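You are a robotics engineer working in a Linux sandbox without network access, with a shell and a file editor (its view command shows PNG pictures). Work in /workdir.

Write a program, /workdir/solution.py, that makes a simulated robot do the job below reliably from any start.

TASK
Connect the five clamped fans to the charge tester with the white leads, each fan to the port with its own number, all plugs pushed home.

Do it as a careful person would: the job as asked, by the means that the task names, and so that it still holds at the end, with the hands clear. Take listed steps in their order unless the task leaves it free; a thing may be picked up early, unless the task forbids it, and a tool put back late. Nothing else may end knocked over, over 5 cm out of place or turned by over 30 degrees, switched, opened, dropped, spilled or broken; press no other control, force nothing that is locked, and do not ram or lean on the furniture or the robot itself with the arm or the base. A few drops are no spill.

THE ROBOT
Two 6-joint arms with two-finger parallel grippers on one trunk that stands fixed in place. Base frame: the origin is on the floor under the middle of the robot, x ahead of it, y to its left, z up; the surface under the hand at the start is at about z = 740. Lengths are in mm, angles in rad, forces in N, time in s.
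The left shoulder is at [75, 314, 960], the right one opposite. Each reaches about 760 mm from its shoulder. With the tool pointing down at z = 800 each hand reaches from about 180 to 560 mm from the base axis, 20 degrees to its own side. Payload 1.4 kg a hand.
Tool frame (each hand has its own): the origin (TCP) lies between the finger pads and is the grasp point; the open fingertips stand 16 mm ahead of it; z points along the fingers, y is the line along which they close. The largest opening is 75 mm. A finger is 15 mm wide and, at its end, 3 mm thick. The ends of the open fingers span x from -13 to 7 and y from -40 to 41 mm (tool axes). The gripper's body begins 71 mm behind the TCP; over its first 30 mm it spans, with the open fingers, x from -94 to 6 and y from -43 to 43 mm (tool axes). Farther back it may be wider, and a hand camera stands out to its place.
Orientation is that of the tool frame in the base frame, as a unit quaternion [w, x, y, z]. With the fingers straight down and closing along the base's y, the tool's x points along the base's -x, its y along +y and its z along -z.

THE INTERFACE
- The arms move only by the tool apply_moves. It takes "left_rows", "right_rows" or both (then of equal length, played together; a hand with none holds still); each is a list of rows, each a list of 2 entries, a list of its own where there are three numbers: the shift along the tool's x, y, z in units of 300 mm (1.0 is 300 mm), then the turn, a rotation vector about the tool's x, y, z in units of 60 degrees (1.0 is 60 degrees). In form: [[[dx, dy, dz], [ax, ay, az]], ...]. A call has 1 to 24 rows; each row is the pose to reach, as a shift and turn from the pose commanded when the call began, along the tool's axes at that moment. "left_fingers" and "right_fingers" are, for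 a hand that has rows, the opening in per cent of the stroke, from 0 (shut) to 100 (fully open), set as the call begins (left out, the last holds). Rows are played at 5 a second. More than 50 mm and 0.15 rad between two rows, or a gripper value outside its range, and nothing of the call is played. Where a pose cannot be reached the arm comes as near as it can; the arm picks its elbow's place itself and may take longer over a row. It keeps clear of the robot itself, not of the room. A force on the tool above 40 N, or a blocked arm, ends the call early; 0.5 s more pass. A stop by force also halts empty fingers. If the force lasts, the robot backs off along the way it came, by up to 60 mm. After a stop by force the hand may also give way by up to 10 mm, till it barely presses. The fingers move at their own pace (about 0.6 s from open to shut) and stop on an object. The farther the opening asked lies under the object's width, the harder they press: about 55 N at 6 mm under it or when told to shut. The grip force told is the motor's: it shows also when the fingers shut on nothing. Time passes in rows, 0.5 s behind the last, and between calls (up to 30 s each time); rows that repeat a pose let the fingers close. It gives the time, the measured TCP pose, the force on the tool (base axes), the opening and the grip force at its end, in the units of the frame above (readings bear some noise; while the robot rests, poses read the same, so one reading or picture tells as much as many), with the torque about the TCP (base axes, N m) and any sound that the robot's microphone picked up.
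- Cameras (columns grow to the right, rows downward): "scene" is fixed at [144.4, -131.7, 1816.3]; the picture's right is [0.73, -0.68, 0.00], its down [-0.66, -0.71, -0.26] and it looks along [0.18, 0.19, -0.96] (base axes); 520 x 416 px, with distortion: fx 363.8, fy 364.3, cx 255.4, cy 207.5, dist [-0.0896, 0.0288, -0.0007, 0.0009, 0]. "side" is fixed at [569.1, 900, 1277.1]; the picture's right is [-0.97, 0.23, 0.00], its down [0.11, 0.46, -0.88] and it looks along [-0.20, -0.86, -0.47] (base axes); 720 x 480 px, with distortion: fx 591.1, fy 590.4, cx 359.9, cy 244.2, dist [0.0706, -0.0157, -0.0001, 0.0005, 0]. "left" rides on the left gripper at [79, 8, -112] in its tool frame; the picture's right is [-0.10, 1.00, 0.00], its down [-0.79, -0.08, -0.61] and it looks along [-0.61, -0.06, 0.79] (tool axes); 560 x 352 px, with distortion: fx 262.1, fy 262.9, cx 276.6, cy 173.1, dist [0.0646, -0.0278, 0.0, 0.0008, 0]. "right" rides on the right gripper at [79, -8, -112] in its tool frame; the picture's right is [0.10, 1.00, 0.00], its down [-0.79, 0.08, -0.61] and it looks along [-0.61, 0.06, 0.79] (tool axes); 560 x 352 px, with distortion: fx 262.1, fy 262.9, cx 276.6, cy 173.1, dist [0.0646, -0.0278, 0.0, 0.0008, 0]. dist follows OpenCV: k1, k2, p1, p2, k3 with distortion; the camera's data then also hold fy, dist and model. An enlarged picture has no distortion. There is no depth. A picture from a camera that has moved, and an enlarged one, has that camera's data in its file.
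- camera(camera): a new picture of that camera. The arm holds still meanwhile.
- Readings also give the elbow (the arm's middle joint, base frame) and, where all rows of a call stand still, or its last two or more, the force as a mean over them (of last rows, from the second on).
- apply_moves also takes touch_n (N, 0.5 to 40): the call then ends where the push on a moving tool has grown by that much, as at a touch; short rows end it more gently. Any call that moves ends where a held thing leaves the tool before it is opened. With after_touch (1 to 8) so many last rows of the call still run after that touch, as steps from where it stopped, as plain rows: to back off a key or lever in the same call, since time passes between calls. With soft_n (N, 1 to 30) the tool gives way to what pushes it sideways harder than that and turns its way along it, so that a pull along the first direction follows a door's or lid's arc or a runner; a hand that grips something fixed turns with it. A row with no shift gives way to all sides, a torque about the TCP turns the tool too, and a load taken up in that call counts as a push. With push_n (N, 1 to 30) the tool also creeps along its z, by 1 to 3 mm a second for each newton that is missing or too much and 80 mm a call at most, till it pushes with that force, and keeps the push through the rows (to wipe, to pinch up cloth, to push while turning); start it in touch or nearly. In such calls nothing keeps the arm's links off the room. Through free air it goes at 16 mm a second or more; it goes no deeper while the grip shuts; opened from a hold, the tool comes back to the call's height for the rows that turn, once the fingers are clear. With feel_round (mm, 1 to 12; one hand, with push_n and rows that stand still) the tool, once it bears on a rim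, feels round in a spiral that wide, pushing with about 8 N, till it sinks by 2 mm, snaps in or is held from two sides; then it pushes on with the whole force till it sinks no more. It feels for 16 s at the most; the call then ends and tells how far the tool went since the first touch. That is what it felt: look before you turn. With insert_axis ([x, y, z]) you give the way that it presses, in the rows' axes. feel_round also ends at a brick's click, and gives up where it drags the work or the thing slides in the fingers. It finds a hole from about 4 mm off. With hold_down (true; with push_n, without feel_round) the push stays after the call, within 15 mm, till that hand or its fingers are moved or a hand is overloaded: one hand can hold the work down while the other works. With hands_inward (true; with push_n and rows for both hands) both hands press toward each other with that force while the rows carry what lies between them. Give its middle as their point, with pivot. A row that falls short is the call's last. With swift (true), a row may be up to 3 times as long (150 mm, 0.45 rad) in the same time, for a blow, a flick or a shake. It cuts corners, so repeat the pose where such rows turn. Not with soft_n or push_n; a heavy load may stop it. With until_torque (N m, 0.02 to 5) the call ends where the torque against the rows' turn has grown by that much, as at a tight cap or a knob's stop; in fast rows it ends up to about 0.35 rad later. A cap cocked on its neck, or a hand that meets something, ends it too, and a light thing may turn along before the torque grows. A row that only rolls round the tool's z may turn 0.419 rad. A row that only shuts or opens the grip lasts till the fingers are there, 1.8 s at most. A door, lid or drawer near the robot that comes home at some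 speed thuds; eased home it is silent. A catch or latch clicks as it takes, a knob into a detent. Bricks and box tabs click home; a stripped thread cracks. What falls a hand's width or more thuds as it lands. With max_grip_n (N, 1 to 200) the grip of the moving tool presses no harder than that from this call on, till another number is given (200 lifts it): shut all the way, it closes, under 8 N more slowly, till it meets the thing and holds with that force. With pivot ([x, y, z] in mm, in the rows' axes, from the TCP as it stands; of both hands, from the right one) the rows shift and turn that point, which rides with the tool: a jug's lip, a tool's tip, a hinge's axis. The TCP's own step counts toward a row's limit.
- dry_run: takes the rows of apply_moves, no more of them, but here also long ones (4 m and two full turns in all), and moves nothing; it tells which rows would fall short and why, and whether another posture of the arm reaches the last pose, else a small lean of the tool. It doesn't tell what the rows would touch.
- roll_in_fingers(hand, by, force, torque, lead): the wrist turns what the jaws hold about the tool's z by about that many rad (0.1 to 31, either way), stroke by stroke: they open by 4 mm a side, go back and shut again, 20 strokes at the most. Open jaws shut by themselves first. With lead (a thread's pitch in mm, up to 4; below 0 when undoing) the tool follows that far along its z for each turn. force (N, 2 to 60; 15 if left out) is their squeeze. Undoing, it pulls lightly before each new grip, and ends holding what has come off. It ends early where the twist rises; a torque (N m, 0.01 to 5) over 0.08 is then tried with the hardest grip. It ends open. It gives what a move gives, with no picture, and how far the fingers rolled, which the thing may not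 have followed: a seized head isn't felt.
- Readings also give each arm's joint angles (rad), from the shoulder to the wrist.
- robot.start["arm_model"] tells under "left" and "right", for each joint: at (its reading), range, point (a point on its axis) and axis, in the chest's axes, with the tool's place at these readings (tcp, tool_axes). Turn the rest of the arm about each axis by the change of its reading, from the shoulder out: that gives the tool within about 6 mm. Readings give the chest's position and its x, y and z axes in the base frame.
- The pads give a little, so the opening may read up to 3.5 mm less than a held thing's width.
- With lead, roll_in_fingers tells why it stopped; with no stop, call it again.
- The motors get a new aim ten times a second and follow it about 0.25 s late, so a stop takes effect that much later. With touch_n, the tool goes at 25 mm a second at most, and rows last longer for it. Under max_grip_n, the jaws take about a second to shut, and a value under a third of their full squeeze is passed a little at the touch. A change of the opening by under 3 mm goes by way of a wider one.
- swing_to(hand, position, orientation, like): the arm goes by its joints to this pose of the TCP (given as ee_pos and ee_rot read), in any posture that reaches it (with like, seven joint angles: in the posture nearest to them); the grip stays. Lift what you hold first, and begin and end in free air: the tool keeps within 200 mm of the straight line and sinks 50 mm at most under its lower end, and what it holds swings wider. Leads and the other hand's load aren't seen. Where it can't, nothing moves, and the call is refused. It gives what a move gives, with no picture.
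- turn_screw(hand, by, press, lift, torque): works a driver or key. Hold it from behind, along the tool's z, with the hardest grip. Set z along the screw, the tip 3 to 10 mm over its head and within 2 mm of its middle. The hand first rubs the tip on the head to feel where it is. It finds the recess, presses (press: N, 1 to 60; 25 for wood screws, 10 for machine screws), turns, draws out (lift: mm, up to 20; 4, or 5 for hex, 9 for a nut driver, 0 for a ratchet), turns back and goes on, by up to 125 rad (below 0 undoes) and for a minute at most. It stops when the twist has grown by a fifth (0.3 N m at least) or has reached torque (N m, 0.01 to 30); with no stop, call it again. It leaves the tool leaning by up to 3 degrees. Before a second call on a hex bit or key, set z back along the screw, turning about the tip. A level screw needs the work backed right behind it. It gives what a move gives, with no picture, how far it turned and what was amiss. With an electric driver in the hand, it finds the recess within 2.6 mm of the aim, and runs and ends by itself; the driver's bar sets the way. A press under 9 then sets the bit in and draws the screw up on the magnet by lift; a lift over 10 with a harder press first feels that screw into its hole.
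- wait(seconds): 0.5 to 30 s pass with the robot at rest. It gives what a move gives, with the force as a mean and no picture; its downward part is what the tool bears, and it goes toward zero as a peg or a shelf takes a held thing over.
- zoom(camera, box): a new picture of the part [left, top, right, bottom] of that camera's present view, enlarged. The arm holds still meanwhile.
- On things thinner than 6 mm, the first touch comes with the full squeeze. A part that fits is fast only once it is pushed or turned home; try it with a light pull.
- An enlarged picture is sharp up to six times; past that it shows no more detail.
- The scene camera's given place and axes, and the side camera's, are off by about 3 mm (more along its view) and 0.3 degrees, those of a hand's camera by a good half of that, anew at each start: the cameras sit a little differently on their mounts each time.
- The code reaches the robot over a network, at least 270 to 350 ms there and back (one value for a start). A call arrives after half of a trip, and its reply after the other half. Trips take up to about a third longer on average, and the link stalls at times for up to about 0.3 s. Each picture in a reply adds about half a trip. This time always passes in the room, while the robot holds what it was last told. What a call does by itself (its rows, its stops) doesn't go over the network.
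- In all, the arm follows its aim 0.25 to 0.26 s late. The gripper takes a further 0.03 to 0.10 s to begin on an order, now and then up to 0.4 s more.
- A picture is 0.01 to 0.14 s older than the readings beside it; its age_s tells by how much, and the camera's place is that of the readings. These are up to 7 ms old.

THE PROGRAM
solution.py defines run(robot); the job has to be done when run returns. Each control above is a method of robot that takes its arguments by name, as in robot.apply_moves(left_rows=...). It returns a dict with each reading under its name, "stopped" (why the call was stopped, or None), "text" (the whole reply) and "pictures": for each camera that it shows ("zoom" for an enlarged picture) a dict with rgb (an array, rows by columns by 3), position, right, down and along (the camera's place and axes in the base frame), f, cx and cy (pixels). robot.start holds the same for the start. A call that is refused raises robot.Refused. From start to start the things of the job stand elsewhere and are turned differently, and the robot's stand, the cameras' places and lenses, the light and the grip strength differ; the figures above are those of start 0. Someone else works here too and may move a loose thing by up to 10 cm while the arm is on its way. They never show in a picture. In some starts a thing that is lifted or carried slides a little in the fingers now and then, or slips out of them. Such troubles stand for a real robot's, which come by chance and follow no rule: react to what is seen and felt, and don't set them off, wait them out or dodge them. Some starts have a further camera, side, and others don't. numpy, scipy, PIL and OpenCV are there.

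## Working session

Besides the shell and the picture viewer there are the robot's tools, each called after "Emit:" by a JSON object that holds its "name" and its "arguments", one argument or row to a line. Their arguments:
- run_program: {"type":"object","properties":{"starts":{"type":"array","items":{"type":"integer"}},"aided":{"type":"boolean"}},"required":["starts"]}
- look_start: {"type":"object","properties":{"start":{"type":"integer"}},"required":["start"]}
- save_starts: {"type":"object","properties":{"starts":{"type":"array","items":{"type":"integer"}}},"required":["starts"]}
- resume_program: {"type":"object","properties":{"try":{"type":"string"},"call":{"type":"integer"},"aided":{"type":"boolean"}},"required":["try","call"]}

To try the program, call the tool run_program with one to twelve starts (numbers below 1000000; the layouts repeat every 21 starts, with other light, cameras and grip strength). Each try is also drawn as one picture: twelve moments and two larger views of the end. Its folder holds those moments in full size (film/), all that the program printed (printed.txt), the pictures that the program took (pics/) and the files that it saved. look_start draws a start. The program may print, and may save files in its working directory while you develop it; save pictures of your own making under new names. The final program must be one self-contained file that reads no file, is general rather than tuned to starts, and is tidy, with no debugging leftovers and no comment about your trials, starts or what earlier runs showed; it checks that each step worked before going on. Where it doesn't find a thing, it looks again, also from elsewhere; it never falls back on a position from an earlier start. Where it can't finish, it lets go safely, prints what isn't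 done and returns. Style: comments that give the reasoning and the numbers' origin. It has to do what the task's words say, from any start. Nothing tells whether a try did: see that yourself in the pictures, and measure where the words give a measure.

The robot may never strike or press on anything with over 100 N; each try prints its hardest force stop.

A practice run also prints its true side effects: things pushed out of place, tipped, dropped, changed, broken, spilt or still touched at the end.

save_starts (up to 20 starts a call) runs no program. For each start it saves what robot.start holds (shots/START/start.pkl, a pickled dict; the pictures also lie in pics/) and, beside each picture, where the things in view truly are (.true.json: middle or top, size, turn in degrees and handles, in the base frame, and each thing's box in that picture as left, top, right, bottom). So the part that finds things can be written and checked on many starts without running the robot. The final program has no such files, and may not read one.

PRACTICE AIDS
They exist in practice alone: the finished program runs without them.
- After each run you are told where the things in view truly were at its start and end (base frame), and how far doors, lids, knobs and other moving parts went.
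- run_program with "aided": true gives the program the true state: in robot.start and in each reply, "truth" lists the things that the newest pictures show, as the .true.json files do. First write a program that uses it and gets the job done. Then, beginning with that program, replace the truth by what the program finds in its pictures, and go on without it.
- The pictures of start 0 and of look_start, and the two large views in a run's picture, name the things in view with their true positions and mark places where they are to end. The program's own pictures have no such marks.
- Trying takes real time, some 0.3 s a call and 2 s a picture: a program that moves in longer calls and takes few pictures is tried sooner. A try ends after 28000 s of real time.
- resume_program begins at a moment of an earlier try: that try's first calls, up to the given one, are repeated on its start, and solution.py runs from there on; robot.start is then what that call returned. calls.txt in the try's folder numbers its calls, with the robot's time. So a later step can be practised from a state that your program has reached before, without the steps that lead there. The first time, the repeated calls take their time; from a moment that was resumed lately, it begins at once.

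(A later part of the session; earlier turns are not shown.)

```bash
cd /workdir && cat src/a_core.py
```

```text
import cv2
import numpy as np
from numpy.linalg import inv, norm
from scipy import ndimage as ndi
from scipy.spatial.transform import Rotation

TABLE = -35.5
PITCH = 70.0
TESTER = [[-43, -178, -40], [30.5, 178, 0]]
FIXTURE = [[[194, -186, -40], [380, 186, -26]], [[200, -176, -40], [370, 176, 8]], [[178, -162, 0], [310, 162, 32]],
           [[224, -190, -30], [252, 190, 50]], [[295, -172, 0], [362, 172, 58]]]
SOLIDS = np.array([TESTER] + FIXTURE, float)
UP = np.array([0.0, 0, 1])


def turn(v):
    return cv2.Rodrigues(np.asarray(v, float))[0]


def rotvec(R):
    return Rotation.from_matrix(R).as_rotvec()


def pose(p=(0, 0, 0), R=None):
    T = np.eye(4)
    T[:3, 3] = p
    if R is not None:
        T[:3, :3] = R
    return T


def apply(T, P):
    return np.asarray(P, float) @ T[:3, :3].T + T[:3, 3]


def shifted(T, d):
    return pose(T[:3, 3] + d, T[:3, :3])


def to_step(T):
    return np.r_[T[:3, 3], rotvec(T[:3, :3])]


def from_step(d):
    return pose(d[:3], turn(d[3:]))


def between(A, B, t):
    return pose(A[:3, 3] * (1 - t) + B[:3, 3] * t, A[:3, :3] @ turn(t * rotvec(A[:3, :3].T @ B[:3, :3])))


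def attitude(heading, tilt):
    return turn([0, 0, np.radians(heading)]) @ turn([0, -np.radians(tilt), 0]) @ np.diag([-1.0, 1, -1])


def placed(point, R, at):
    return pose(np.asarray(at, float) - R @ point, R)


def heading_of(P):
    return np.degrees(np.arctan2(P[1, 0], P[0, 0]))


def corners(box):
    return np.array([[x, y, z] for x in box[:, 0] for y in box[:, 1] for z in box[:, 2]])


def distance_to(boxes, P):
    return np.maximum(boxes[:, 0] - P[:, None], P[:, None] - boxes[:, 1]).max(2).min(1)


def out_of_sight(eye, P):
    t = (SOLIDS - eye) / (P - eye + 1e-9)[:, None, None]
    enter, leave = t.min(2).max(2), t.max(2).min(2)
    return ((enter < leave) & (enter < 0.98) & (leave > 0)).any(1)


def outside(outline, uv):
    hull = cv2.convexHull(outline.astype(np.float32))[:, 0]
    sides = np.roll(hull, -1, 0) - hull
    normals = np.c_[sides[:, 1], -sides[:, 0]] / (norm(sides, axis=1)[:, None] + 1e-9)
    return ((uv[:, None] - hull) * normals).sum(2).max(1)


class View:
    def __init__(self, c):
        self.rgb = np.ascontiguousarray(c['rgb'])
        self.f = np.array([c['f'], c.get('fy', c['f'])])
        self.c = np.array([c['cx'], c['cy']])
        self.dist = np.array(c.get('dist', np.zeros(5)), float)
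        axes = np.array([c['right'], c['down'], c['along']]).T
        self.told = pose(c['position'], Rotation.from_matrix(axes).as_matrix())
        self.T, self.lens, self.opening, self.load = self.told, None, None, None
        self.h, self.w = self.rgb.shape[:2]
        self.gray = self.rgb.astype(np.float32) @ np.float32([.5, .25, .25])

    def project(self, X):
        z = np.maximum(X[..., 2], 1.0)
        x, y = np.clip(X[..., 0] / z, -1.5, 1.5), np.clip(X[..., 1] / z, -1.1, 1.1)
        k1, k2, p1, p2, k3 = self.dist
        r = x * x + y * y
        g = 1 + r * (k1 + r * (k2 + r * k3))
        return np.stack([x * g + 2 * p1 * x * y + p2 * (r + 2 * x * x),
                         y * g + p1 * (r + 2 * y * y) + 2 * p2 * x * y], -1) * self.f + self.c

    def pixel(self, P):
        return self.project(apply(inv(self.T), P))

    def rays(self, uv):
        K = np.array([[self.f[0], 0, self.c[0]], [0, self.f[1], self.c[1]], [0, 0, 1]])
        n = cv2.undistortPoints(np.array(uv, float).reshape(-1, 1, 2), K, self.dist).reshape(-1, 2)
        return np.c_[n, np.ones(len(n))]

    def on_level(self, uv, z):
        rays = self.rays(uv) @ self.T[:3, :3].T
        return self.T[:3, 3] + rays * (z - self.T[2, 3]) / np.minimum(rays[:, 2:], -0.01)

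    def scale(self, P):
        return self.f[0] / np.maximum(apply(inv(self.T), P)[..., 2], 1)

    def hidden(self, X):
        reach = norm(X, axis=1)[:, None, None]
        way = apply(self.lens, X[:, None] / reach * (np.minimum(reach, 170) - np.arange(0, 110, 2.0)[:, None]))
        rail = (way[..., 2] < -70) & (way[..., 0] < 27) & (np.abs(way[..., 1]) < 58)
        return (rail | in_fingers(way, self.opening, 0.4)).any(1) | out_of_sight(self.T[:3, 3], apply(self.T, X))

    def inside(self, uv, margin=0):
        return ((uv[..., 0] >= margin) & (uv[..., 0] <= self.w - 1 - margin)
                & (uv[..., 1] >= margin) & (uv[..., 1] <= self.h - 1 - margin))


def sample(image, uv):
    uv = uv.astype(np.float32)
    return cv2.remap(image, uv[..., 0], uv[..., 1], cv2.INTER_LINEAR, borderMode=cv2.BORDER_REPLICATE)


def edge(a, b, light, kind=1, step=4.0):
    a, b = np.array(a, float), np.array(b, float)
    count = max(2, int(norm(b - a) / step) + 1)
    return [np.r_[a + (b - a) * t, (b - a) / norm(b - a), light, kind] for t in np.linspace(0, 1, count)]


def tester_edges():
    M = []
    for y in PITCH * np.arange(-2, 3):
        for s in (-1, 1):
            M += edge([s * 25.15, y - 24, 0], [s * 25.15, y + 24, 0], [s, 0, 0], 0)
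            M += edge([-19, y + s * 30.3, 0], [19, y + s * 30.3, 0], [0, s, 0], 0)
    M += edge([30.5, -172, 0], [30.5, 172, 0], [-1, 0, 0], 1, 8) + edge([-43, -172, 0], [-43, 172, 0], [1, 0, 0], 1, 8)
    for s in (-1, 1):
        M += edge([-38, s * 178, 0], [26, s * 178, 0], [0, -s, 0], 1, 6)
    return np.array(M)


def socket_edges():
    M = []
    for y in PITCH * np.arange(-2, 3):
        c = SOCKET + [0, y, 0]
        for s in (-1, 1):
            M += edge(c + [0, -4.2, s * 1.8], c + [0, 4.2, s * 1.8], [0, 0, s], 1, 0.6)
            M += edge(c + [0, s * 5, -1.2], c + [0, s * 5, 1.2], [0, s, 0], 1, 0.3)
    return np.array(M)


def finger_edges():
    M = []
    for s in (-1, 1):
        heel, toe = HEEL + [0, s * 37.45, 0], TOE + [0, s * 37.45, 0]
        front, back = np.array([-.667, 0, -.745]), np.array([0, s * .18, -1])
        M += edge(heel - [2, 0, 0], toe + [2, 0, 0], [0, -s, 0], 1, 1)
        M += edge(toe + 2 * front, toe + 16 * front, [0, -s, 0], 1, 1)
        M += edge(heel + [0, s * 2.84, 0] + 4 * back, heel + [0, s * 2.84, 0] + 25 * back, [0, s, 0], 1, 1)
    return np.array(M)


def in_fingers(P, opening, margin=0.0):
    back, out = HEEL[2] - P[..., 2], np.abs(P[..., 1]) - opening / 2
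    return ((back > -margin) & (out > -margin) & (out < margin + np.maximum(2.84 + .18 * back, .55 * back - 7))
            & (P[..., 0] < HEEL[0] + margin) & (P[..., 0] > TOE[0] - .9 * back - margin))


HEEL = np.array([6.1, 0, 14.6])
TOE = np.array([-4.8, 0, 14.6])
FINGER_EDGES = finger_edges()
SOCKET = np.array([178.6, 0, 16.1])
TESTER_EDGES = tester_edges()
SOCKET_EDGES = socket_edges()
BENCH_EDGES = np.vstack([TESTER_EDGES, SOCKET_EDGES])


def find_edges(view, T, model, reach):
    X = apply(T, model[:, :3])
    uv = view.project(X)
    along = view.project(X + model[:, 3:6] @ T[:3, :3].T) - uv
    light = view.project(X + model[:, 6:9] @ T[:3, :3].T) - uv
    n = np.c_[-along[:, 1], along[:, 0]] / (norm(along, axis=1)[:, None] + 1e-9)
    n *= np.sign((n * light).sum(1))[:, None]
    at = np.arange(-reach - 3, reach + 3.01, 0.5)
    P = np.log(sample(view.gray, uv[:, None] + at[None, :, None] * n[:, None]) + 300) * 400
    smooth = ndi.gaussian_filter1d(P, 2, axis=1)
    dip = np.minimum(np.roll(smooth, 5, 1), np.roll(smooth, -5, 1)) - smooth
    line = ndi.gaussian_filter1d(P, 2.5, axis=1, order=2, truncate=6) * 20 * (ndi.maximum_filter1d(dip, 5, axis=1) > 2.5)
    rise = ndi.gaussian_filter1d(P, 2, axis=1, order=1) * 2
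    S, at = np.where(model[:, 9:10] == 0, line, rise)[:, 5:-5], at[5:-5]
    peak = (S[:, 1:-1] > S[:, :-2]) & (S[:, 1:-1] >= S[:, 2:]) & (S[:, 1:-1] > 5)
    k = np.argmax(peak * np.sqrt(np.abs(S[:, 1:-1])) * np.exp(-(at[1:-1] / reach) ** 2), 1) + 1
    i = np.arange(len(model))
    d = at[k] + np.clip(0.25 * (S[i, k - 1] - S[i, k + 1]) / (S[i, k - 1] - 2 * S[i, k] + S[i, k + 1] - 1e-6), -.5, .5)
    return uv + n * d[:, None], n, peak.any(1) & view.inside(uv, 3) & (X[:, 2] > 20)


def edge_errors(view, X, seen, n, ok, reach):
    uv = view.project(X)
    r = ((seen - uv) * n).sum(1)
    slope = np.stack([((view.project(X + e * 0.01) - uv) * n).sum(1) * 100 for e in np.eye(3)], 1)
    return r, slope, ok / (1 + (r / (reach * 0.25)) ** 2) ** 2


def fit_camera(view, start, prior, info, model, reaches):
    T = start
    for reach in reaches:
        seen, n, ok = find_edges(view, inv(T), model, reach)
        for _ in range(5):
            X = apply(inv(T), model[:, :3])
            r, G, w = edge_errors(view, X, seen, n, ok, reach)
            J = -np.c_[G, np.cross(X, G)]
            H = 3 * J.T @ (J * w[:, None])
            T = T @ from_step(np.linalg.solve(H + info, 3 * J.T @ (w * r) + info @ to_step(inv(T) @ prior)))
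    return T, H, ok & (np.abs(r) < 0.8)


def match_tester(view, T, span, angles):
    res = 1.5
    m = int(span / res)
    X, Y = np.meshgrid(np.arange(-45 - m, 38 + m) * res, np.arange(-134 - m, 135 + m) * res, indexing='ij')
    x, y = X[m:-m, m:-m], Y[m:-m, m:-m]
    u = (y + PITCH / 2) % PITCH - PITCH / 2
    face = ((x > -43) & (x < 30.5) & (abs(y) < 178)).astype(np.float32)
    face *= ~((abs(x) < 3.2) & (abs(u) < 7)) & (np.hypot(x, u + 20) > 3.3)
    face *= 1 - 0.5 * ((abs(x) < 9) & (abs(u - 20.5) < 6.5))
    face *= 1 - 0.3 * (abs(np.maximum(abs(x) - 25.15, abs(u) - 30.3)) < 0.8)

    def band(a):
        return cv2.GaussianBlur(a, (0, 0), 1.2) - 0.85 * cv2.GaussianBlur(a, (0, 0), 6)

    face, found = band(face), []
    for a in np.radians(angles):
        centre = np.array([0, np.clip(T[1, 3], -140, 140), 0])
        D = pose(centre) @ pose(R=turn([0, 0, a])) @ pose(-centre)
        uv = view.project(apply(inv(T) @ D, np.stack([X, Y, 0 * X], -1)))
        S = cv2.matchTemplate(band(sample(view.gray, uv)) * view.inside(uv), face, cv2.TM_CCOEFF_NORMED)
        _, score, _, (j, i) = cv2.minMaxLoc(S)
        found.append((score, inv(D @ pose([(i - m) * res, (j - m) * res, 0])) @ T))
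    return max(found, key=lambda f: f[0])


JOINTS = [0, 1, 3, 4, 5, 6]
STICK = np.array([6.5, 25, 13, 11, 11, 9.5]) / 1000
SAG = np.array([0.0, 4, 2, 0, 0, 0]) / 1000
STIFF = np.array([80.0, 80, 80, 10, 10, 10]) * 1000
PLAY = 0.0025
SCATTER = np.diag([0.5] * 3 + [0.003] * 3) ** 2


class Trouble(Exception):
    pass


class Stopped(Trouble):
    pass


class Hand:
    def __init__(self, robot, name, base):
        self.robot, self.name, self.base = robot, name, base
        self.side = 1 if name == 'left' else -1
        start = robot.start
        m, chest = start['arm_model'][name], np.array(start['chest position'])
        self.zero = np.array(m['at'])[JOINTS]
        self.limits = np.array(m['range'])[JOINTS] + [0.01, -0.01]
        self.limits[2] = 0.3, 2.85
        self.points = np.array(m['point'])[JOINTS] + chest
        self.axes = np.array(m['axis'])[JOINTS]
        self.axes /= norm(self.axes, axis=1)[:, None]
        self.rest = pose(np.array(m['tcp']) + chest, Rotation.from_matrix(np.array(m['tool_axes']).T).as_matrix())
        self.camera = View(start['pictures'][name])
        self.mount = inv(self.rest) @ self.camera.told
        self.q, self.slack = self.zero.copy(), np.zeros(6)
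        self.stick, self.sag = STICK.copy(), SAG.copy()
        self.held, self.calibrated, self.in_step = None, False, True
        self.error = np.zeros(22)
        self.doubt = np.diag(np.r_[.012, .012, .02, .045, .035, .06, 12, 15, 3, .005, [1.9] * 3, [.003] * 3, [.3] * 6] ** 2)
        self.error[16:] = [1.25, .1, .2, .4, 1.15, .8]
        self.local = np.eye(4)
        self.aim = self.rest
        self.read(start)

    def forward(self, q):
        T, points, axes = np.eye(4), [], []
        for point, axis, angle in zip(self.points, self.axes, q - self.zero):
            points.append(apply(T, point))
            axes.append(T[:3, :3] @ axis)
            R = turn(axis * angle)
            T = T @ pose(point - R @ point, R)
        T = T @ self.rest
        axes = np.array(axes)
        return T, np.vstack([np.cross(axes, T[:3, 3] - points).T, axes.T])

    def inverse(self, T, q, margin=0.0, offset=0.0, lever=200):
        low, high = self.limits[:, 0] + margin, self.limits[:, 1] - margin
        for _ in range(40):
            at, J = self.forward(q + offset)
            e = np.r_[T[:3, 3] - at[:3, 3], lever * rotvec(T[:3, :3] @ at[:3, :3].T)]
            J[3:] *= lever
            damping = (5 + 3 * norm(e)) * np.eye(6)
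            d = np.linalg.solve(J.T @ J + damping, J.T @ e)
            J = J * ~((q <= low) & (d < 0) | (q >= high) & (d > 0))
            d = np.linalg.solve(J.T @ J + damping, J.T @ e)
            q = np.clip(q + d * 0.3 / max(0.3, np.abs(d).max()), low, high)
            if np.abs(d).max() < 5e-5:
                break
        return q, norm(e)

    def stand(self, error):
        return pose(error[6:9], turn([0, 0, error[9]])) @ self.base

    def tool_at(self, error):
        return self.stand(error) @ self.forward(self.q + error[:6] + error[16:] * self.slack)[0]

    def lens(self, error):
        return pose(error[10:13]) @ self.mount @ pose(R=turn(error[13:16]))

    @property
    def T(self):
        return self.tool_at(self.error) @ self.local

    def joints_for(self, T, seed=None):
        T = inv(self.stand(self.error)) @ T @ inv(self.local)
        if seed is None:
            way = T[:3, 3] - self.points[0]
            seed = np.array([-np.arctan2(way[1], way[0]), 0.6, 1.6, 0.7, 1.57, 0])
        q, miss = self.inverse(T, seed, 0.04, self.error[:6])
        if miss > 1:
            q = self.inverse(T, q, 0.04, self.error[:6], 20)[0]
        return q, miss

    def reaches(self, T):
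        return self.joints_for(T)[1] < 1

    def track(self, q):
        self.slack = np.clip(self.slack - (q - self.q), -PLAY, PLAY)
        self.q = q

    def read(self, reply):
        n = self.name
        q = np.array(reply[n + '_joint angles'])[JOINTS]
        at, J = self.forward(q)
        J = J[:3]
        self.track(q + J.T @ np.linalg.solve(J @ J.T + 1e4 * np.eye(3), reply[n + '_ee_pos'] - at[:3, 3]))
        self.width, self.force, self.reply = reply[n + '_width'], np.array(reply[n + '_ft_force']), reply

    def look(self, at=None, size=70):
        lens = self.lens(self.error)
        if at is None:
            reply = self.robot.camera(camera=self.name)
            view = View(reply['pictures'][self.name])
        else:
            full = self.camera
            full.T, frame = self.T @ lens, np.array([full.w, full.h])
            half = np.clip(size * full.scale(at), full.h / 6, full.h - 2) / full.h * frame / 2
            middle = np.clip(full.pixel(at), half, frame - half)
            reply = self.robot.zoom(camera=self.name, box=[int(b) for b in np.r_[middle - half, middle + half]])
            view = View(reply['pictures']['zoom'])
        self.track(self.inverse(view.told @ inv(self.mount), self.q, -0.05)[0])
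        view.T, view.lens, view.opening = self.T @ lens, lens, self.width
        dev_pic(self, view, reply)  #DEV
        return view

    def predict(self, camera):
        prior = camera(self.error)
        return prior, np.array([to_step(inv(prior) @ camera(self.error + e * 1e-4)) * 1e4 for e in np.eye(22)]).T

    def absorb(self, A, spread, d, H):
        K = self.doubt @ A.T @ inv(spread)
        self.error = self.error + K @ d
        self.doubt = self.doubt - K @ (spread - inv(H + inv(spread))) @ K.T

    def learn_fingers(self):
        view = self.look(apply(self.T, [0, 0, 4]), 68)
        prior, A = self.predict(self.lens)
        spread = A @ self.doubt @ A.T + SCATTER / 25
        T, H, ok = fit_camera(view, prior, prior, inv(spread), FINGER_EDGES, (25, 18, 12, 8, 5, 3, 3))
        log('fingers', self.name, ok.mean(), to_step(inv(prior) @ T)[:3])  #DEV
        if ok.mean() < 0.6:
            return False
        self.absorb(A, spread, to_step(inv(prior) @ T), H)
        self.local = np.eye(4)
        return True

    def learn(self, view, model=BENCH_EDGES, free=True, least=60):
        prior, A = self.predict(lambda error: self.tool_at(error) @ self.lens(error))
        spread = A @ self.doubt @ A.T + SCATTER
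        lever = np.array([[1, 0, 0, 0, 200, 0], [0, 1, 0, -200, 0, 0], [0, 0, 0, 0, 0, 100]])
        unsure = 0 if self.calibrated else np.sqrt(np.trace(lever @ spread @ lever.T))
        start = match_tester(view, prior, min(60, 4 * unsure), np.arange(-10, 11, 2))[1] if unsure > 3 else view.T
        scale = view.f[0] / 260
        X = apply(inv(start), model[:, :3])
        shown = view.inside(view.project(X)) & (X[:, 2] > 20)
        shown[shown] = ~view.hidden(X[shown]) if unsure <= 3 else True
        if self.held:
            shown &= outside(view.project(apply(inv(view.lens) @ self.held.P, self.held.shape.points)), view.project(X)) > 3 * scale
        if shown.sum() < least:
            return False
        model = model[shown]
        T, H, ok = fit_camera(view, start, prior, inv(spread), model, (8 * scale, 5 * scale, 3 * scale, 2 + scale / 2, 2))
        d = to_step(inv(prior) @ T)
        log('learn', self.name, ok.sum(), len(ok), unsure, d[:3], np.degrees(d[3:]), 'chi', d @ inv(spread) @ d)  #DEV
        if ok.sum() < (150 if unsure > 3 else least) or d @ inv(spread) @ d > (80 if free else 200):
            return False
        if free:
            self.absorb(A, spread, d, H)
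        self.local = inv(self.tool_at(self.error)) @ T @ inv(self.lens(self.error))
        view.T = T
        return True

    def play(self, aims, fingers=None, **options):
        poses, last = [], self.aim
        for T in aims:
            d = to_step(inv(last) @ T)
            count = int(max(1, np.ceil(norm(d[:3]) / 48), np.ceil(norm(d[3:]) / 0.14)))
            poses += [between(last, T, (i + 1) / count) for i in range(count)]
            last = T
        for i in range(0, len(poses), 24):
            steps = [to_step(inv(self.aim) @ T) for T in poses[i:i + 24]]
            options[self.name + '_rows'] = [[(d[:3] / 300).tolist(), (d[3:] / (np.pi / 3)).tolist()] for d in steps]
            if fingers is not None:
                options[self.name + '_fingers'] = float(np.clip(fingers / 0.75, 0, 100))
            self.read(self.robot.apply_moves(**options))
            self.aim = poses[i:i + 24][-1]
            dev_move(self)  #DEV
            if self.reply['stopped'] or 'out of reach' in self.reply['text']:
                self.aim, self.in_step = self.measured(), 'the measured one' in self.reply['text']
                raise Stopped(self.reply['stopped'] or 'a pose was out of reach')

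    def measured(self):
        w, x, y, z = self.reply[self.name + '_ee_rot']
        return pose(self.reply[self.name + '_ee_pos'], Rotation.from_quat([x, y, z, w]).as_matrix())

    def swing(self, T):
        x, y, z, w = Rotation.from_matrix(T[:3, :3]).as_quat()
        self.read(self.robot.swing_to(hand=self.name, position=T[:3, 3].tolist(), orientation=[w, x, y, z]))
        dev_move(self)  #DEV
        self.aim, self.in_step = T, not self.reply['stopped']

    def go(self, *targets, step=35.0, rest=2, force=None, **options):
        poses = [self.T, *targets]
        gaps = [to_step(inv(A) @ B) for A, B in zip(poses, targets)]
        marks = np.cumsum([0] + [max(norm(d[:3]), 320 * norm(d[3:]), 1e-3) for d in gaps])
        stops, pace = [marks[-1]], min(step, 1.2)
        while stops[-1] > pace:
            stops.append(stops[-1] - pace)
            pace = min(step, pace * 1.9)
        q, slack, aims, way = self.q + self.error[16:] * self.slack, self.slack, [], []
        pull = np.clip((self.inverse(self.aim, self.q)[0] - self.q + self.sag) / self.stick, -1, 1)
        for s in stops[::-1]:
            i = min(np.searchsorted(marks, s), len(targets))
            new, miss = self.joints_for(between(poses[i - 1], poses[i], (s - marks[i - 1]) / (marks[i] - marks[i - 1])), q)
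            pull = np.clip(pull + (new - q) / 0.0015, -1, 1)
            slack = np.clip(slack - (new - q) * 2, -PLAY, PLAY)
            q, J = new, self.forward(new)[1]
            lead = (pull * self.stick - self.sag) * [1, 0.3 + abs(J[2, 1]) / 610, 1, 1, 1, 1]
            if force is not None:
                lead += J[:3].T @ force / STIFF
            way.append(q - self.error[16:] * slack)
            aims.append(self.forward(np.clip(way[-1] + lead, *self.limits.T))[0])
        self.play(aims + aims[-1:] * rest, **options)
        if force is None and len(way) > 3 and self.T[2, 3] > 0:
            sense = np.sign(way[-1] - way[-4]) * (np.abs(way[-1] - way[-4]) > 0.004)
            short = np.clip(way[-1] - self.q, -0.005, 0.005) * np.abs(sense)
            self.stick = np.clip(self.stick + 0.12 * short * sense, 0.6 * STICK, 1.5 * STICK)
            self.sag[1:3] -= 0.08 * short[1:3]
        last = targets[-1]  #DEV
        log('go', self.name[0], last[:3, 3], 'err', self.T[:3, 3] - last[:3, 3], np.degrees(rotvec(self.T[:3, :3] @ last[:3, :3].T)), 'F', self.force, 'w', self.width, 'miss %.0f' % miss if miss > 1 else '')  #DEV

    def travel(self, *targets, height=110, **options):
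        way = [shifted(T, max(0, height - T[2, 3]) * UP) for T in (self.T, targets[0])]
        here, there = self.joints_for(way[0], self.q)[0], self.joints_for(way[1])[0]
        if abs(here[5] - there[5]) > 1.5:
            way.insert(1, self.stand(self.error) @ self.forward((here + there) / 2)[0])
        self.go(*way, *targets, **options)

    def grip(self, opening, squeeze=200, rows=3):
        self.play([self.aim] * rows, fingers=opening, max_grip_n=squeeze)
```

```bash
cd /workdir && cat src/b_plug.py src/dev.py
```

```text
class Shape:
    def __init__(self, name, length, width, thick, radius, nose, nose_width, nose_thick, tail, tail_radius):
        self.name, self.length, self.width, self.thick, self.nose = name, length, width, thick, nose
        self.tip = np.array([length / 2 + nose, 0, 0])
        self.end = np.array([-length / 2 - tail, 0, 0])
        signs = corners(np.array([[-1.0] * 3, [1.0] * 3]))
        ball = (signs[1:] + 1) / norm(signs[1:] + 1, axis=1)[:, None]
        self.body = (signs[:, None] * (np.array([length, width, thick]) / 2 - radius + radius * ball)).reshape(-1, 3)
        self.metal = np.array([[length / 2 + x, y * (nose_width / 2 - t), z * (nose_thick / 2 - t)]
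                               for x, t in ((0, 0), (nose - 2.5, 0), (nose, 0.8)) for y in (-1, 1) for z in (-1, 1)])
        ring = np.linspace(0, 2 * np.pi, 12, endpoint=False)
        self.sleeve = np.array([[-length / 2 - x, r * np.cos(a), r * np.sin(a)]
                                for x, r in ((0, tail_radius), (tail, 2.3)) for a in ring])
        self.parts = [self.body, self.sleeve, self.metal]
        self.points = np.vstack(self.parts)

    def outline(self, view, C):
        pixels = [view.project(apply(C, P)).astype(np.float32) for P in self.parts]
        rows = []
        for k, part in enumerate(self.parts):
            hull = cv2.convexHull(pixels[k], returnPoints=False).ravel()
            P, px = part[hull], pixels[k][hull]
            D = np.roll(P, -1, 0) - P
            marks = np.r_[0, np.cumsum(norm(np.roll(px, -1, 0) - px, axis=1))]
            at = np.arange(0, marks[-1], max(1.2, 0.5 * view.f[0] / max(C[2, 3], 50)))
            i = np.searchsorted(marks, at, 'right') - 1
            Q = P[i] + D[i] * ((at - marks[i]) / (marks[i + 1] - marks[i]))[:, None]
            keep = Q[:, 0] > self.end[0] + 0.5
            for j in {0, 1, 2} - {k}:
                keep &= outside(pixels[j], view.project(apply(C, Q))) > 1.5
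            along = D[i] / norm(D[i], axis=1)[:, None]
            rows.append(np.c_[Q, along, 0.1 * (part.mean(0) - Q), np.ones(len(Q)), np.full(len(Q), k)][keep])
        return np.vstack(rows)


WIDE = Shape('wide', 24.2, 16.2, 9.2, 2.1, 8.8, 12.2, 4.5, 9, 3.35)
SMALL = Shape('small', 22.3, 12.6, 8.2, 2.1, 6.6, 8.5, 2.8, 9, 3.2)


class Plug:
    def __init__(self, shape, P, score=1.0):
        self.shape, self.P, self.score = shape, P, score
        self.middle = P[:3, 3]
        self.lowest = apply(P, shape.points)[:, 2].min()

    def __repr__(self):  #DEV
        return '%s(%.1f %.1f %.1f|h%.0f p%.0f r%.0f|%.2f)' % (self.shape.name, *self.middle, heading_of(self.P), *np.degrees([np.arcsin(self.P[2, 0]), np.arctan(self.P[2, 1] / self.P[2, 2])]), self.score)  #DEV


def lying(heading, dip=0, roll=0):
    return Rotation.from_euler('ZYX', [heading, dip, roll], degrees=True).as_matrix()


def fit_plug(view, plug, sigma, span):
    shape, P, info = plug.shape, plug.P, np.diag(np.asarray(sigma, float) ** -2)
    reach, reaches = min(span * view.scale(plug.middle), 90), [3, 3]
    while reach > 3.5:
        reaches.insert(-2, reach)
        reach /= 1.5
    for reach in reaches:
        whole = shape.outline(view, inv(view.T) @ P)
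        X = apply(inv(view.T) @ P, whole[:, :3])
        model = whole[~view.hidden(X) & view.inside(view.project(X), 3)]
        if (model[:, 10] == 0).sum() < 12:
            return Plug(shape, P, 0.0)
        seen, n, ok = find_edges(view, inv(view.T) @ P, model, reach)
        for _ in range(4):
            C = inv(view.T) @ P
            r, G, w = edge_errors(view, apply(C, model[:, :3]), seen, n, ok, reach)
            G = G @ C[:3, :3]
            w = w * np.array([1, .5, .2])[model[:, 10].astype(int)]
            J = np.c_[G, np.cross(model[:, :3], G)]
            P = P @ from_step(np.linalg.solve(J.T @ (J * w[:, None]) + info, J.T @ (w * r) + info @ to_step(inv(P) @ plug.P)))
    good = ok & (np.abs(r) < np.clip(0.3 * view.scale(P[:3, 3]), 0.7, 1.3))
    found = Plug(shape, P, good[model[:, 10] < 2].sum() / max((model[:, 10] < 2).sum(), 0.4 * (whole[:, 10] < 2).sum()))
    found.fitted = model, r, ok, good, P  #DEV
    return found


def whiteness(view, window):
    rgb = cv2.GaussianBlur(view.rgb.astype(np.float32), (0, 0), 0.7)
    low, green = rgb.min(2), rgb[..., 1] > 1.25 * rgb[..., 0]
    above = low - (np.median(low[green]) if green.mean() > 0.02 else 35)
    peak = np.maximum(ndi.maximum_filter(above, int(window) | 1), 70)
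    return np.clip(above / (0.7 * peak), 0, 1) * (rgb[..., 1] < 1.4 * rgb[..., 0])


def thick_spots(view):
    white = (whiteness(view, 21) > 0.5).astype(np.uint8)
    v, u = np.nonzero(white)
    if not len(u):
        return []
    P = view.on_level(np.c_[u, v], TABLE + 5)
    white[v, u] = ~out_of_sight(view.T[:3, 3], P) & (P[:, 0] < 420) & (norm(P - view.T[:3, 3], axis=1) < 520)
    fine = cv2.resize(white * 255, None, fx=2, fy=2) > 127
    radius = (cv2.distanceTransform(fine.astype(np.uint8), cv2.DIST_L2, 5) - 0.5) / 2
    radius = radius.reshape(view.h, 2, view.w, 2).max((1, 3))[v, u] / view.scale(P)
    spots = []
    while radius.max() > 3.6:
        k = np.argmax(radius)
        if radius[k] < 13 and not view.hidden(apply(inv(view.T), P[k:k + 1]))[0]:
            spots.append(P[k])
        radius[np.hypot(u - u[k], v - v[k]) < max(20, 2 * radius[k]) * view.scale(P[k])] = 0
    return spots


POSTURES = [(shape, heading, dip, roll) for shape in (SMALL, WIDE) for heading in range(-180, 180, 15)
            for dip in (0, 22, 50) for roll in (0, 45, 90, -45)]


def identify(view, near):
    scale, centre = view.scale(near), view.pixel(near)
    grid = centre + scale * (np.stack(np.meshgrid(np.arange(80), np.arange(80)), -1) - 39.5)
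    white = sample(cv2.GaussianBlur(whiteness(view, 25 * scale), (0, 0), 0.4 * scale), grid) * 2 - 1
    X = apply(inv(view.T), view.on_level(grid.reshape(-1, 2), near[2]))
    white *= view.inside(grid) & ~view.hidden(X).reshape(80, 80)
    windows = np.lib.stride_tricks.sliding_window_view(white, (56, 56)).reshape(625, -1).T
    plugs, masks = [], np.zeros((len(POSTURES), 112, 112), np.uint8)
    for mask, (shape, *angles) in zip(masks, POSTURES):
        R = lying(*angles)
        middle = view.on_level(centre, TABLE - (shape.points @ R[2]).min())[0]
        plugs.append(Plug(shape, pose(middle, R)))
        for part, value in ((shape.metal, 2), (shape.sleeve, 1), (shape.body, 1)):
            uv = (view.pixel(apply(plugs[-1].P, part)) - centre) / scale * 2 + 55
            cv2.fillConvexPoly(mask, cv2.convexHull(np.int32(uv * 16)), value, shift=4)
    masks = masks[:, ::2, ::2].reshape(len(plugs), -1)
    match = np.float32(masks == 1) @ windows + np.float32(masks == 2) @ (0.6 * np.maximum(windows, -0.1))
    odd = np.array([(dip > 0) + (dip > 30) + 2 * (roll != 0) for _, _, dip, roll in POSTURES])
    rank, tried, found = match.max(1) - 3 * odd, [], []
    for k in np.argsort(-rank)[:60]:
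        shape, heading, _, roll = POSTURES[k]
        if rank[k] < max(60, 0.75 * rank.max()) or len(tried) == 7:
            break
        if any(s is shape and r == roll and abs((h - heading + 180) % 360 - 180) <= 30 for s, h, _, r in tried):
            continue
        tried.append(POSTURES[k])
        down, right = divmod(np.argmax(match[k]), 25)
        middle = view.on_level(centre + scale * np.array([right - 12, down - 12]), plugs[k].middle[2])[0]
        plug = fit_plug(view, Plug(shape, pose(middle, plugs[k].P[:3, :3])), [2, 2, 2, .05, .05, .1], 3)
        gap = plug.lowest - TABLE
        tail = view.pixel(apply(plug.P, shape.end + np.arange(-5, 7)[:, None] * [1, 0, 0]))
        cable = sample(white, ((tail - centre) / scale + 39.5)[None]).mean()
        beyond = outside(view.pixel(apply(plug.P, shape.points)), grid.reshape(-1, 2)) / scale
        spill = (white.ravel()[(beyond > 1.5) & (beyond < 6)] > 0).sum() / 500
        doubt = (0.015 * odd[k] + 0.03 * max(0, -gap - 6) + 0.01 * np.clip(gap - 6, 0, 25)
                 + 0.2 * max(0, 0.7 - cable) + max(0, spill - 0.08))
        found.append((plug.score - doubt + 0.5 * (rank[k] / rank.max() - 1), plug))
    dev_found(view, found)  #DEV
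    merit, plug = max(found, key=lambda f: f[0], default=(0, None))
    return plug if merit > 0.55 else None
import pickle, time, traceback
np.set_printoptions(precision=1, suppress=True, linewidth=200)
LOG = []; LOGF = []; DEV = dict(clock=0, n=0)
def log(*a):
    LOGF.append('%6.1f ' % DEV['clock'] + ' '.join(('%.2f' % x if isinstance(x, float) else str(x)) for x in a))
def dev_pic(hand, view, reply):
    for e in LOG[-3:]:
        if 'view' in e: e['T'] = e.pop('view').T
    DEV['truth'] = reply.get('truth'); DEV['n'] += 1
    c = list(reply['pictures'].values())[0]
    LOG.append(dict(kind='pic', n=DEV['n'], h=getattr(hand, 'name', None), cam={**c, 'rgb': cv2.imencode('.png', np.ascontiguousarray(c['rgb']))[1]}, view=view, load=(hand.held.shape.name, hand.held.P) if hand and hand.held else None, tool=hand.T if hand else None, lens=hand.lens(hand.error) if hand else None,
                    q=hand.q if hand else None, w=hand.width if hand else None, truth=reply.get('truth'), clock=DEV['clock'], tag=DEV.get('tag')))
    log('PIC', DEV['n'])
def dev_move(hand):
    DEV['clock'] = hand.reply['clock']
    extra = [l for l in hand.reply['text'].split('\n') if not l.startswith(('clock', 'left_', 'right_', 'chest', 'stops so far', 'left joints', 'right joints'))]
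    if extra: log('TEXT', extra)
def dev_dump():
    for e in LOG:
        if 'view' in e: e['T'] = e.pop('view').T
    pickle.dump((LOG, DEV), open('log.pkl', 'wb')); open('log.txt', 'w').write('\n'.join(LOGF) + '\n')
_run = run
def run(robot):
    try: _run(robot)
    except Exception:
        print(traceback.format_exc()[-300:]); log(traceback.format_exc())
    finally: dev_dump()
def dev_found(view, found):
    found = sorted(found, key=lambda f: -f[0])
    if view.f[0] > 300: log('identify', *['%.2f %s' % f for f in found[:3]])
    if found and hasattr(found[0][1], 'fitted'): LOG[-1]['fit'] = found[0][1].fitted
def dev_fit(plug, what, *more):
    log(what, plug, *more)
    if hasattr(plug, 'fitted'): LOG[-1]['fit'] = plug.fitted; LOG[-1]['what'] = what
def dev_side(job, tag, P=(100, 0, 20), size=420):
    robot = job.robot; cam = 'side' if 'side' in robot.start['pictures'] else 'scene'
    v = View(robot.start['pictures'][cam]); v.T = job.bench @ v.told; P = np.array(P, float)
    uv = v.pixel(P); s = size / 2 * v.f[0] / norm(v.T[:3, 3] - P)
    r = robot.zoom(camera=cam, box=[int(max(0, uv[0] - s * 1.3)), int(max(0, uv[1] - s)), int(min(v.w, uv[0] + s * 1.3)), int(min(v.h, uv[1] + s))])
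    v = View(r['pictures']['zoom']); v.T = job.bench @ v.told; DEV['tag'] = tag; dev_pic(None, v, r); DEV['tag'] = None
```

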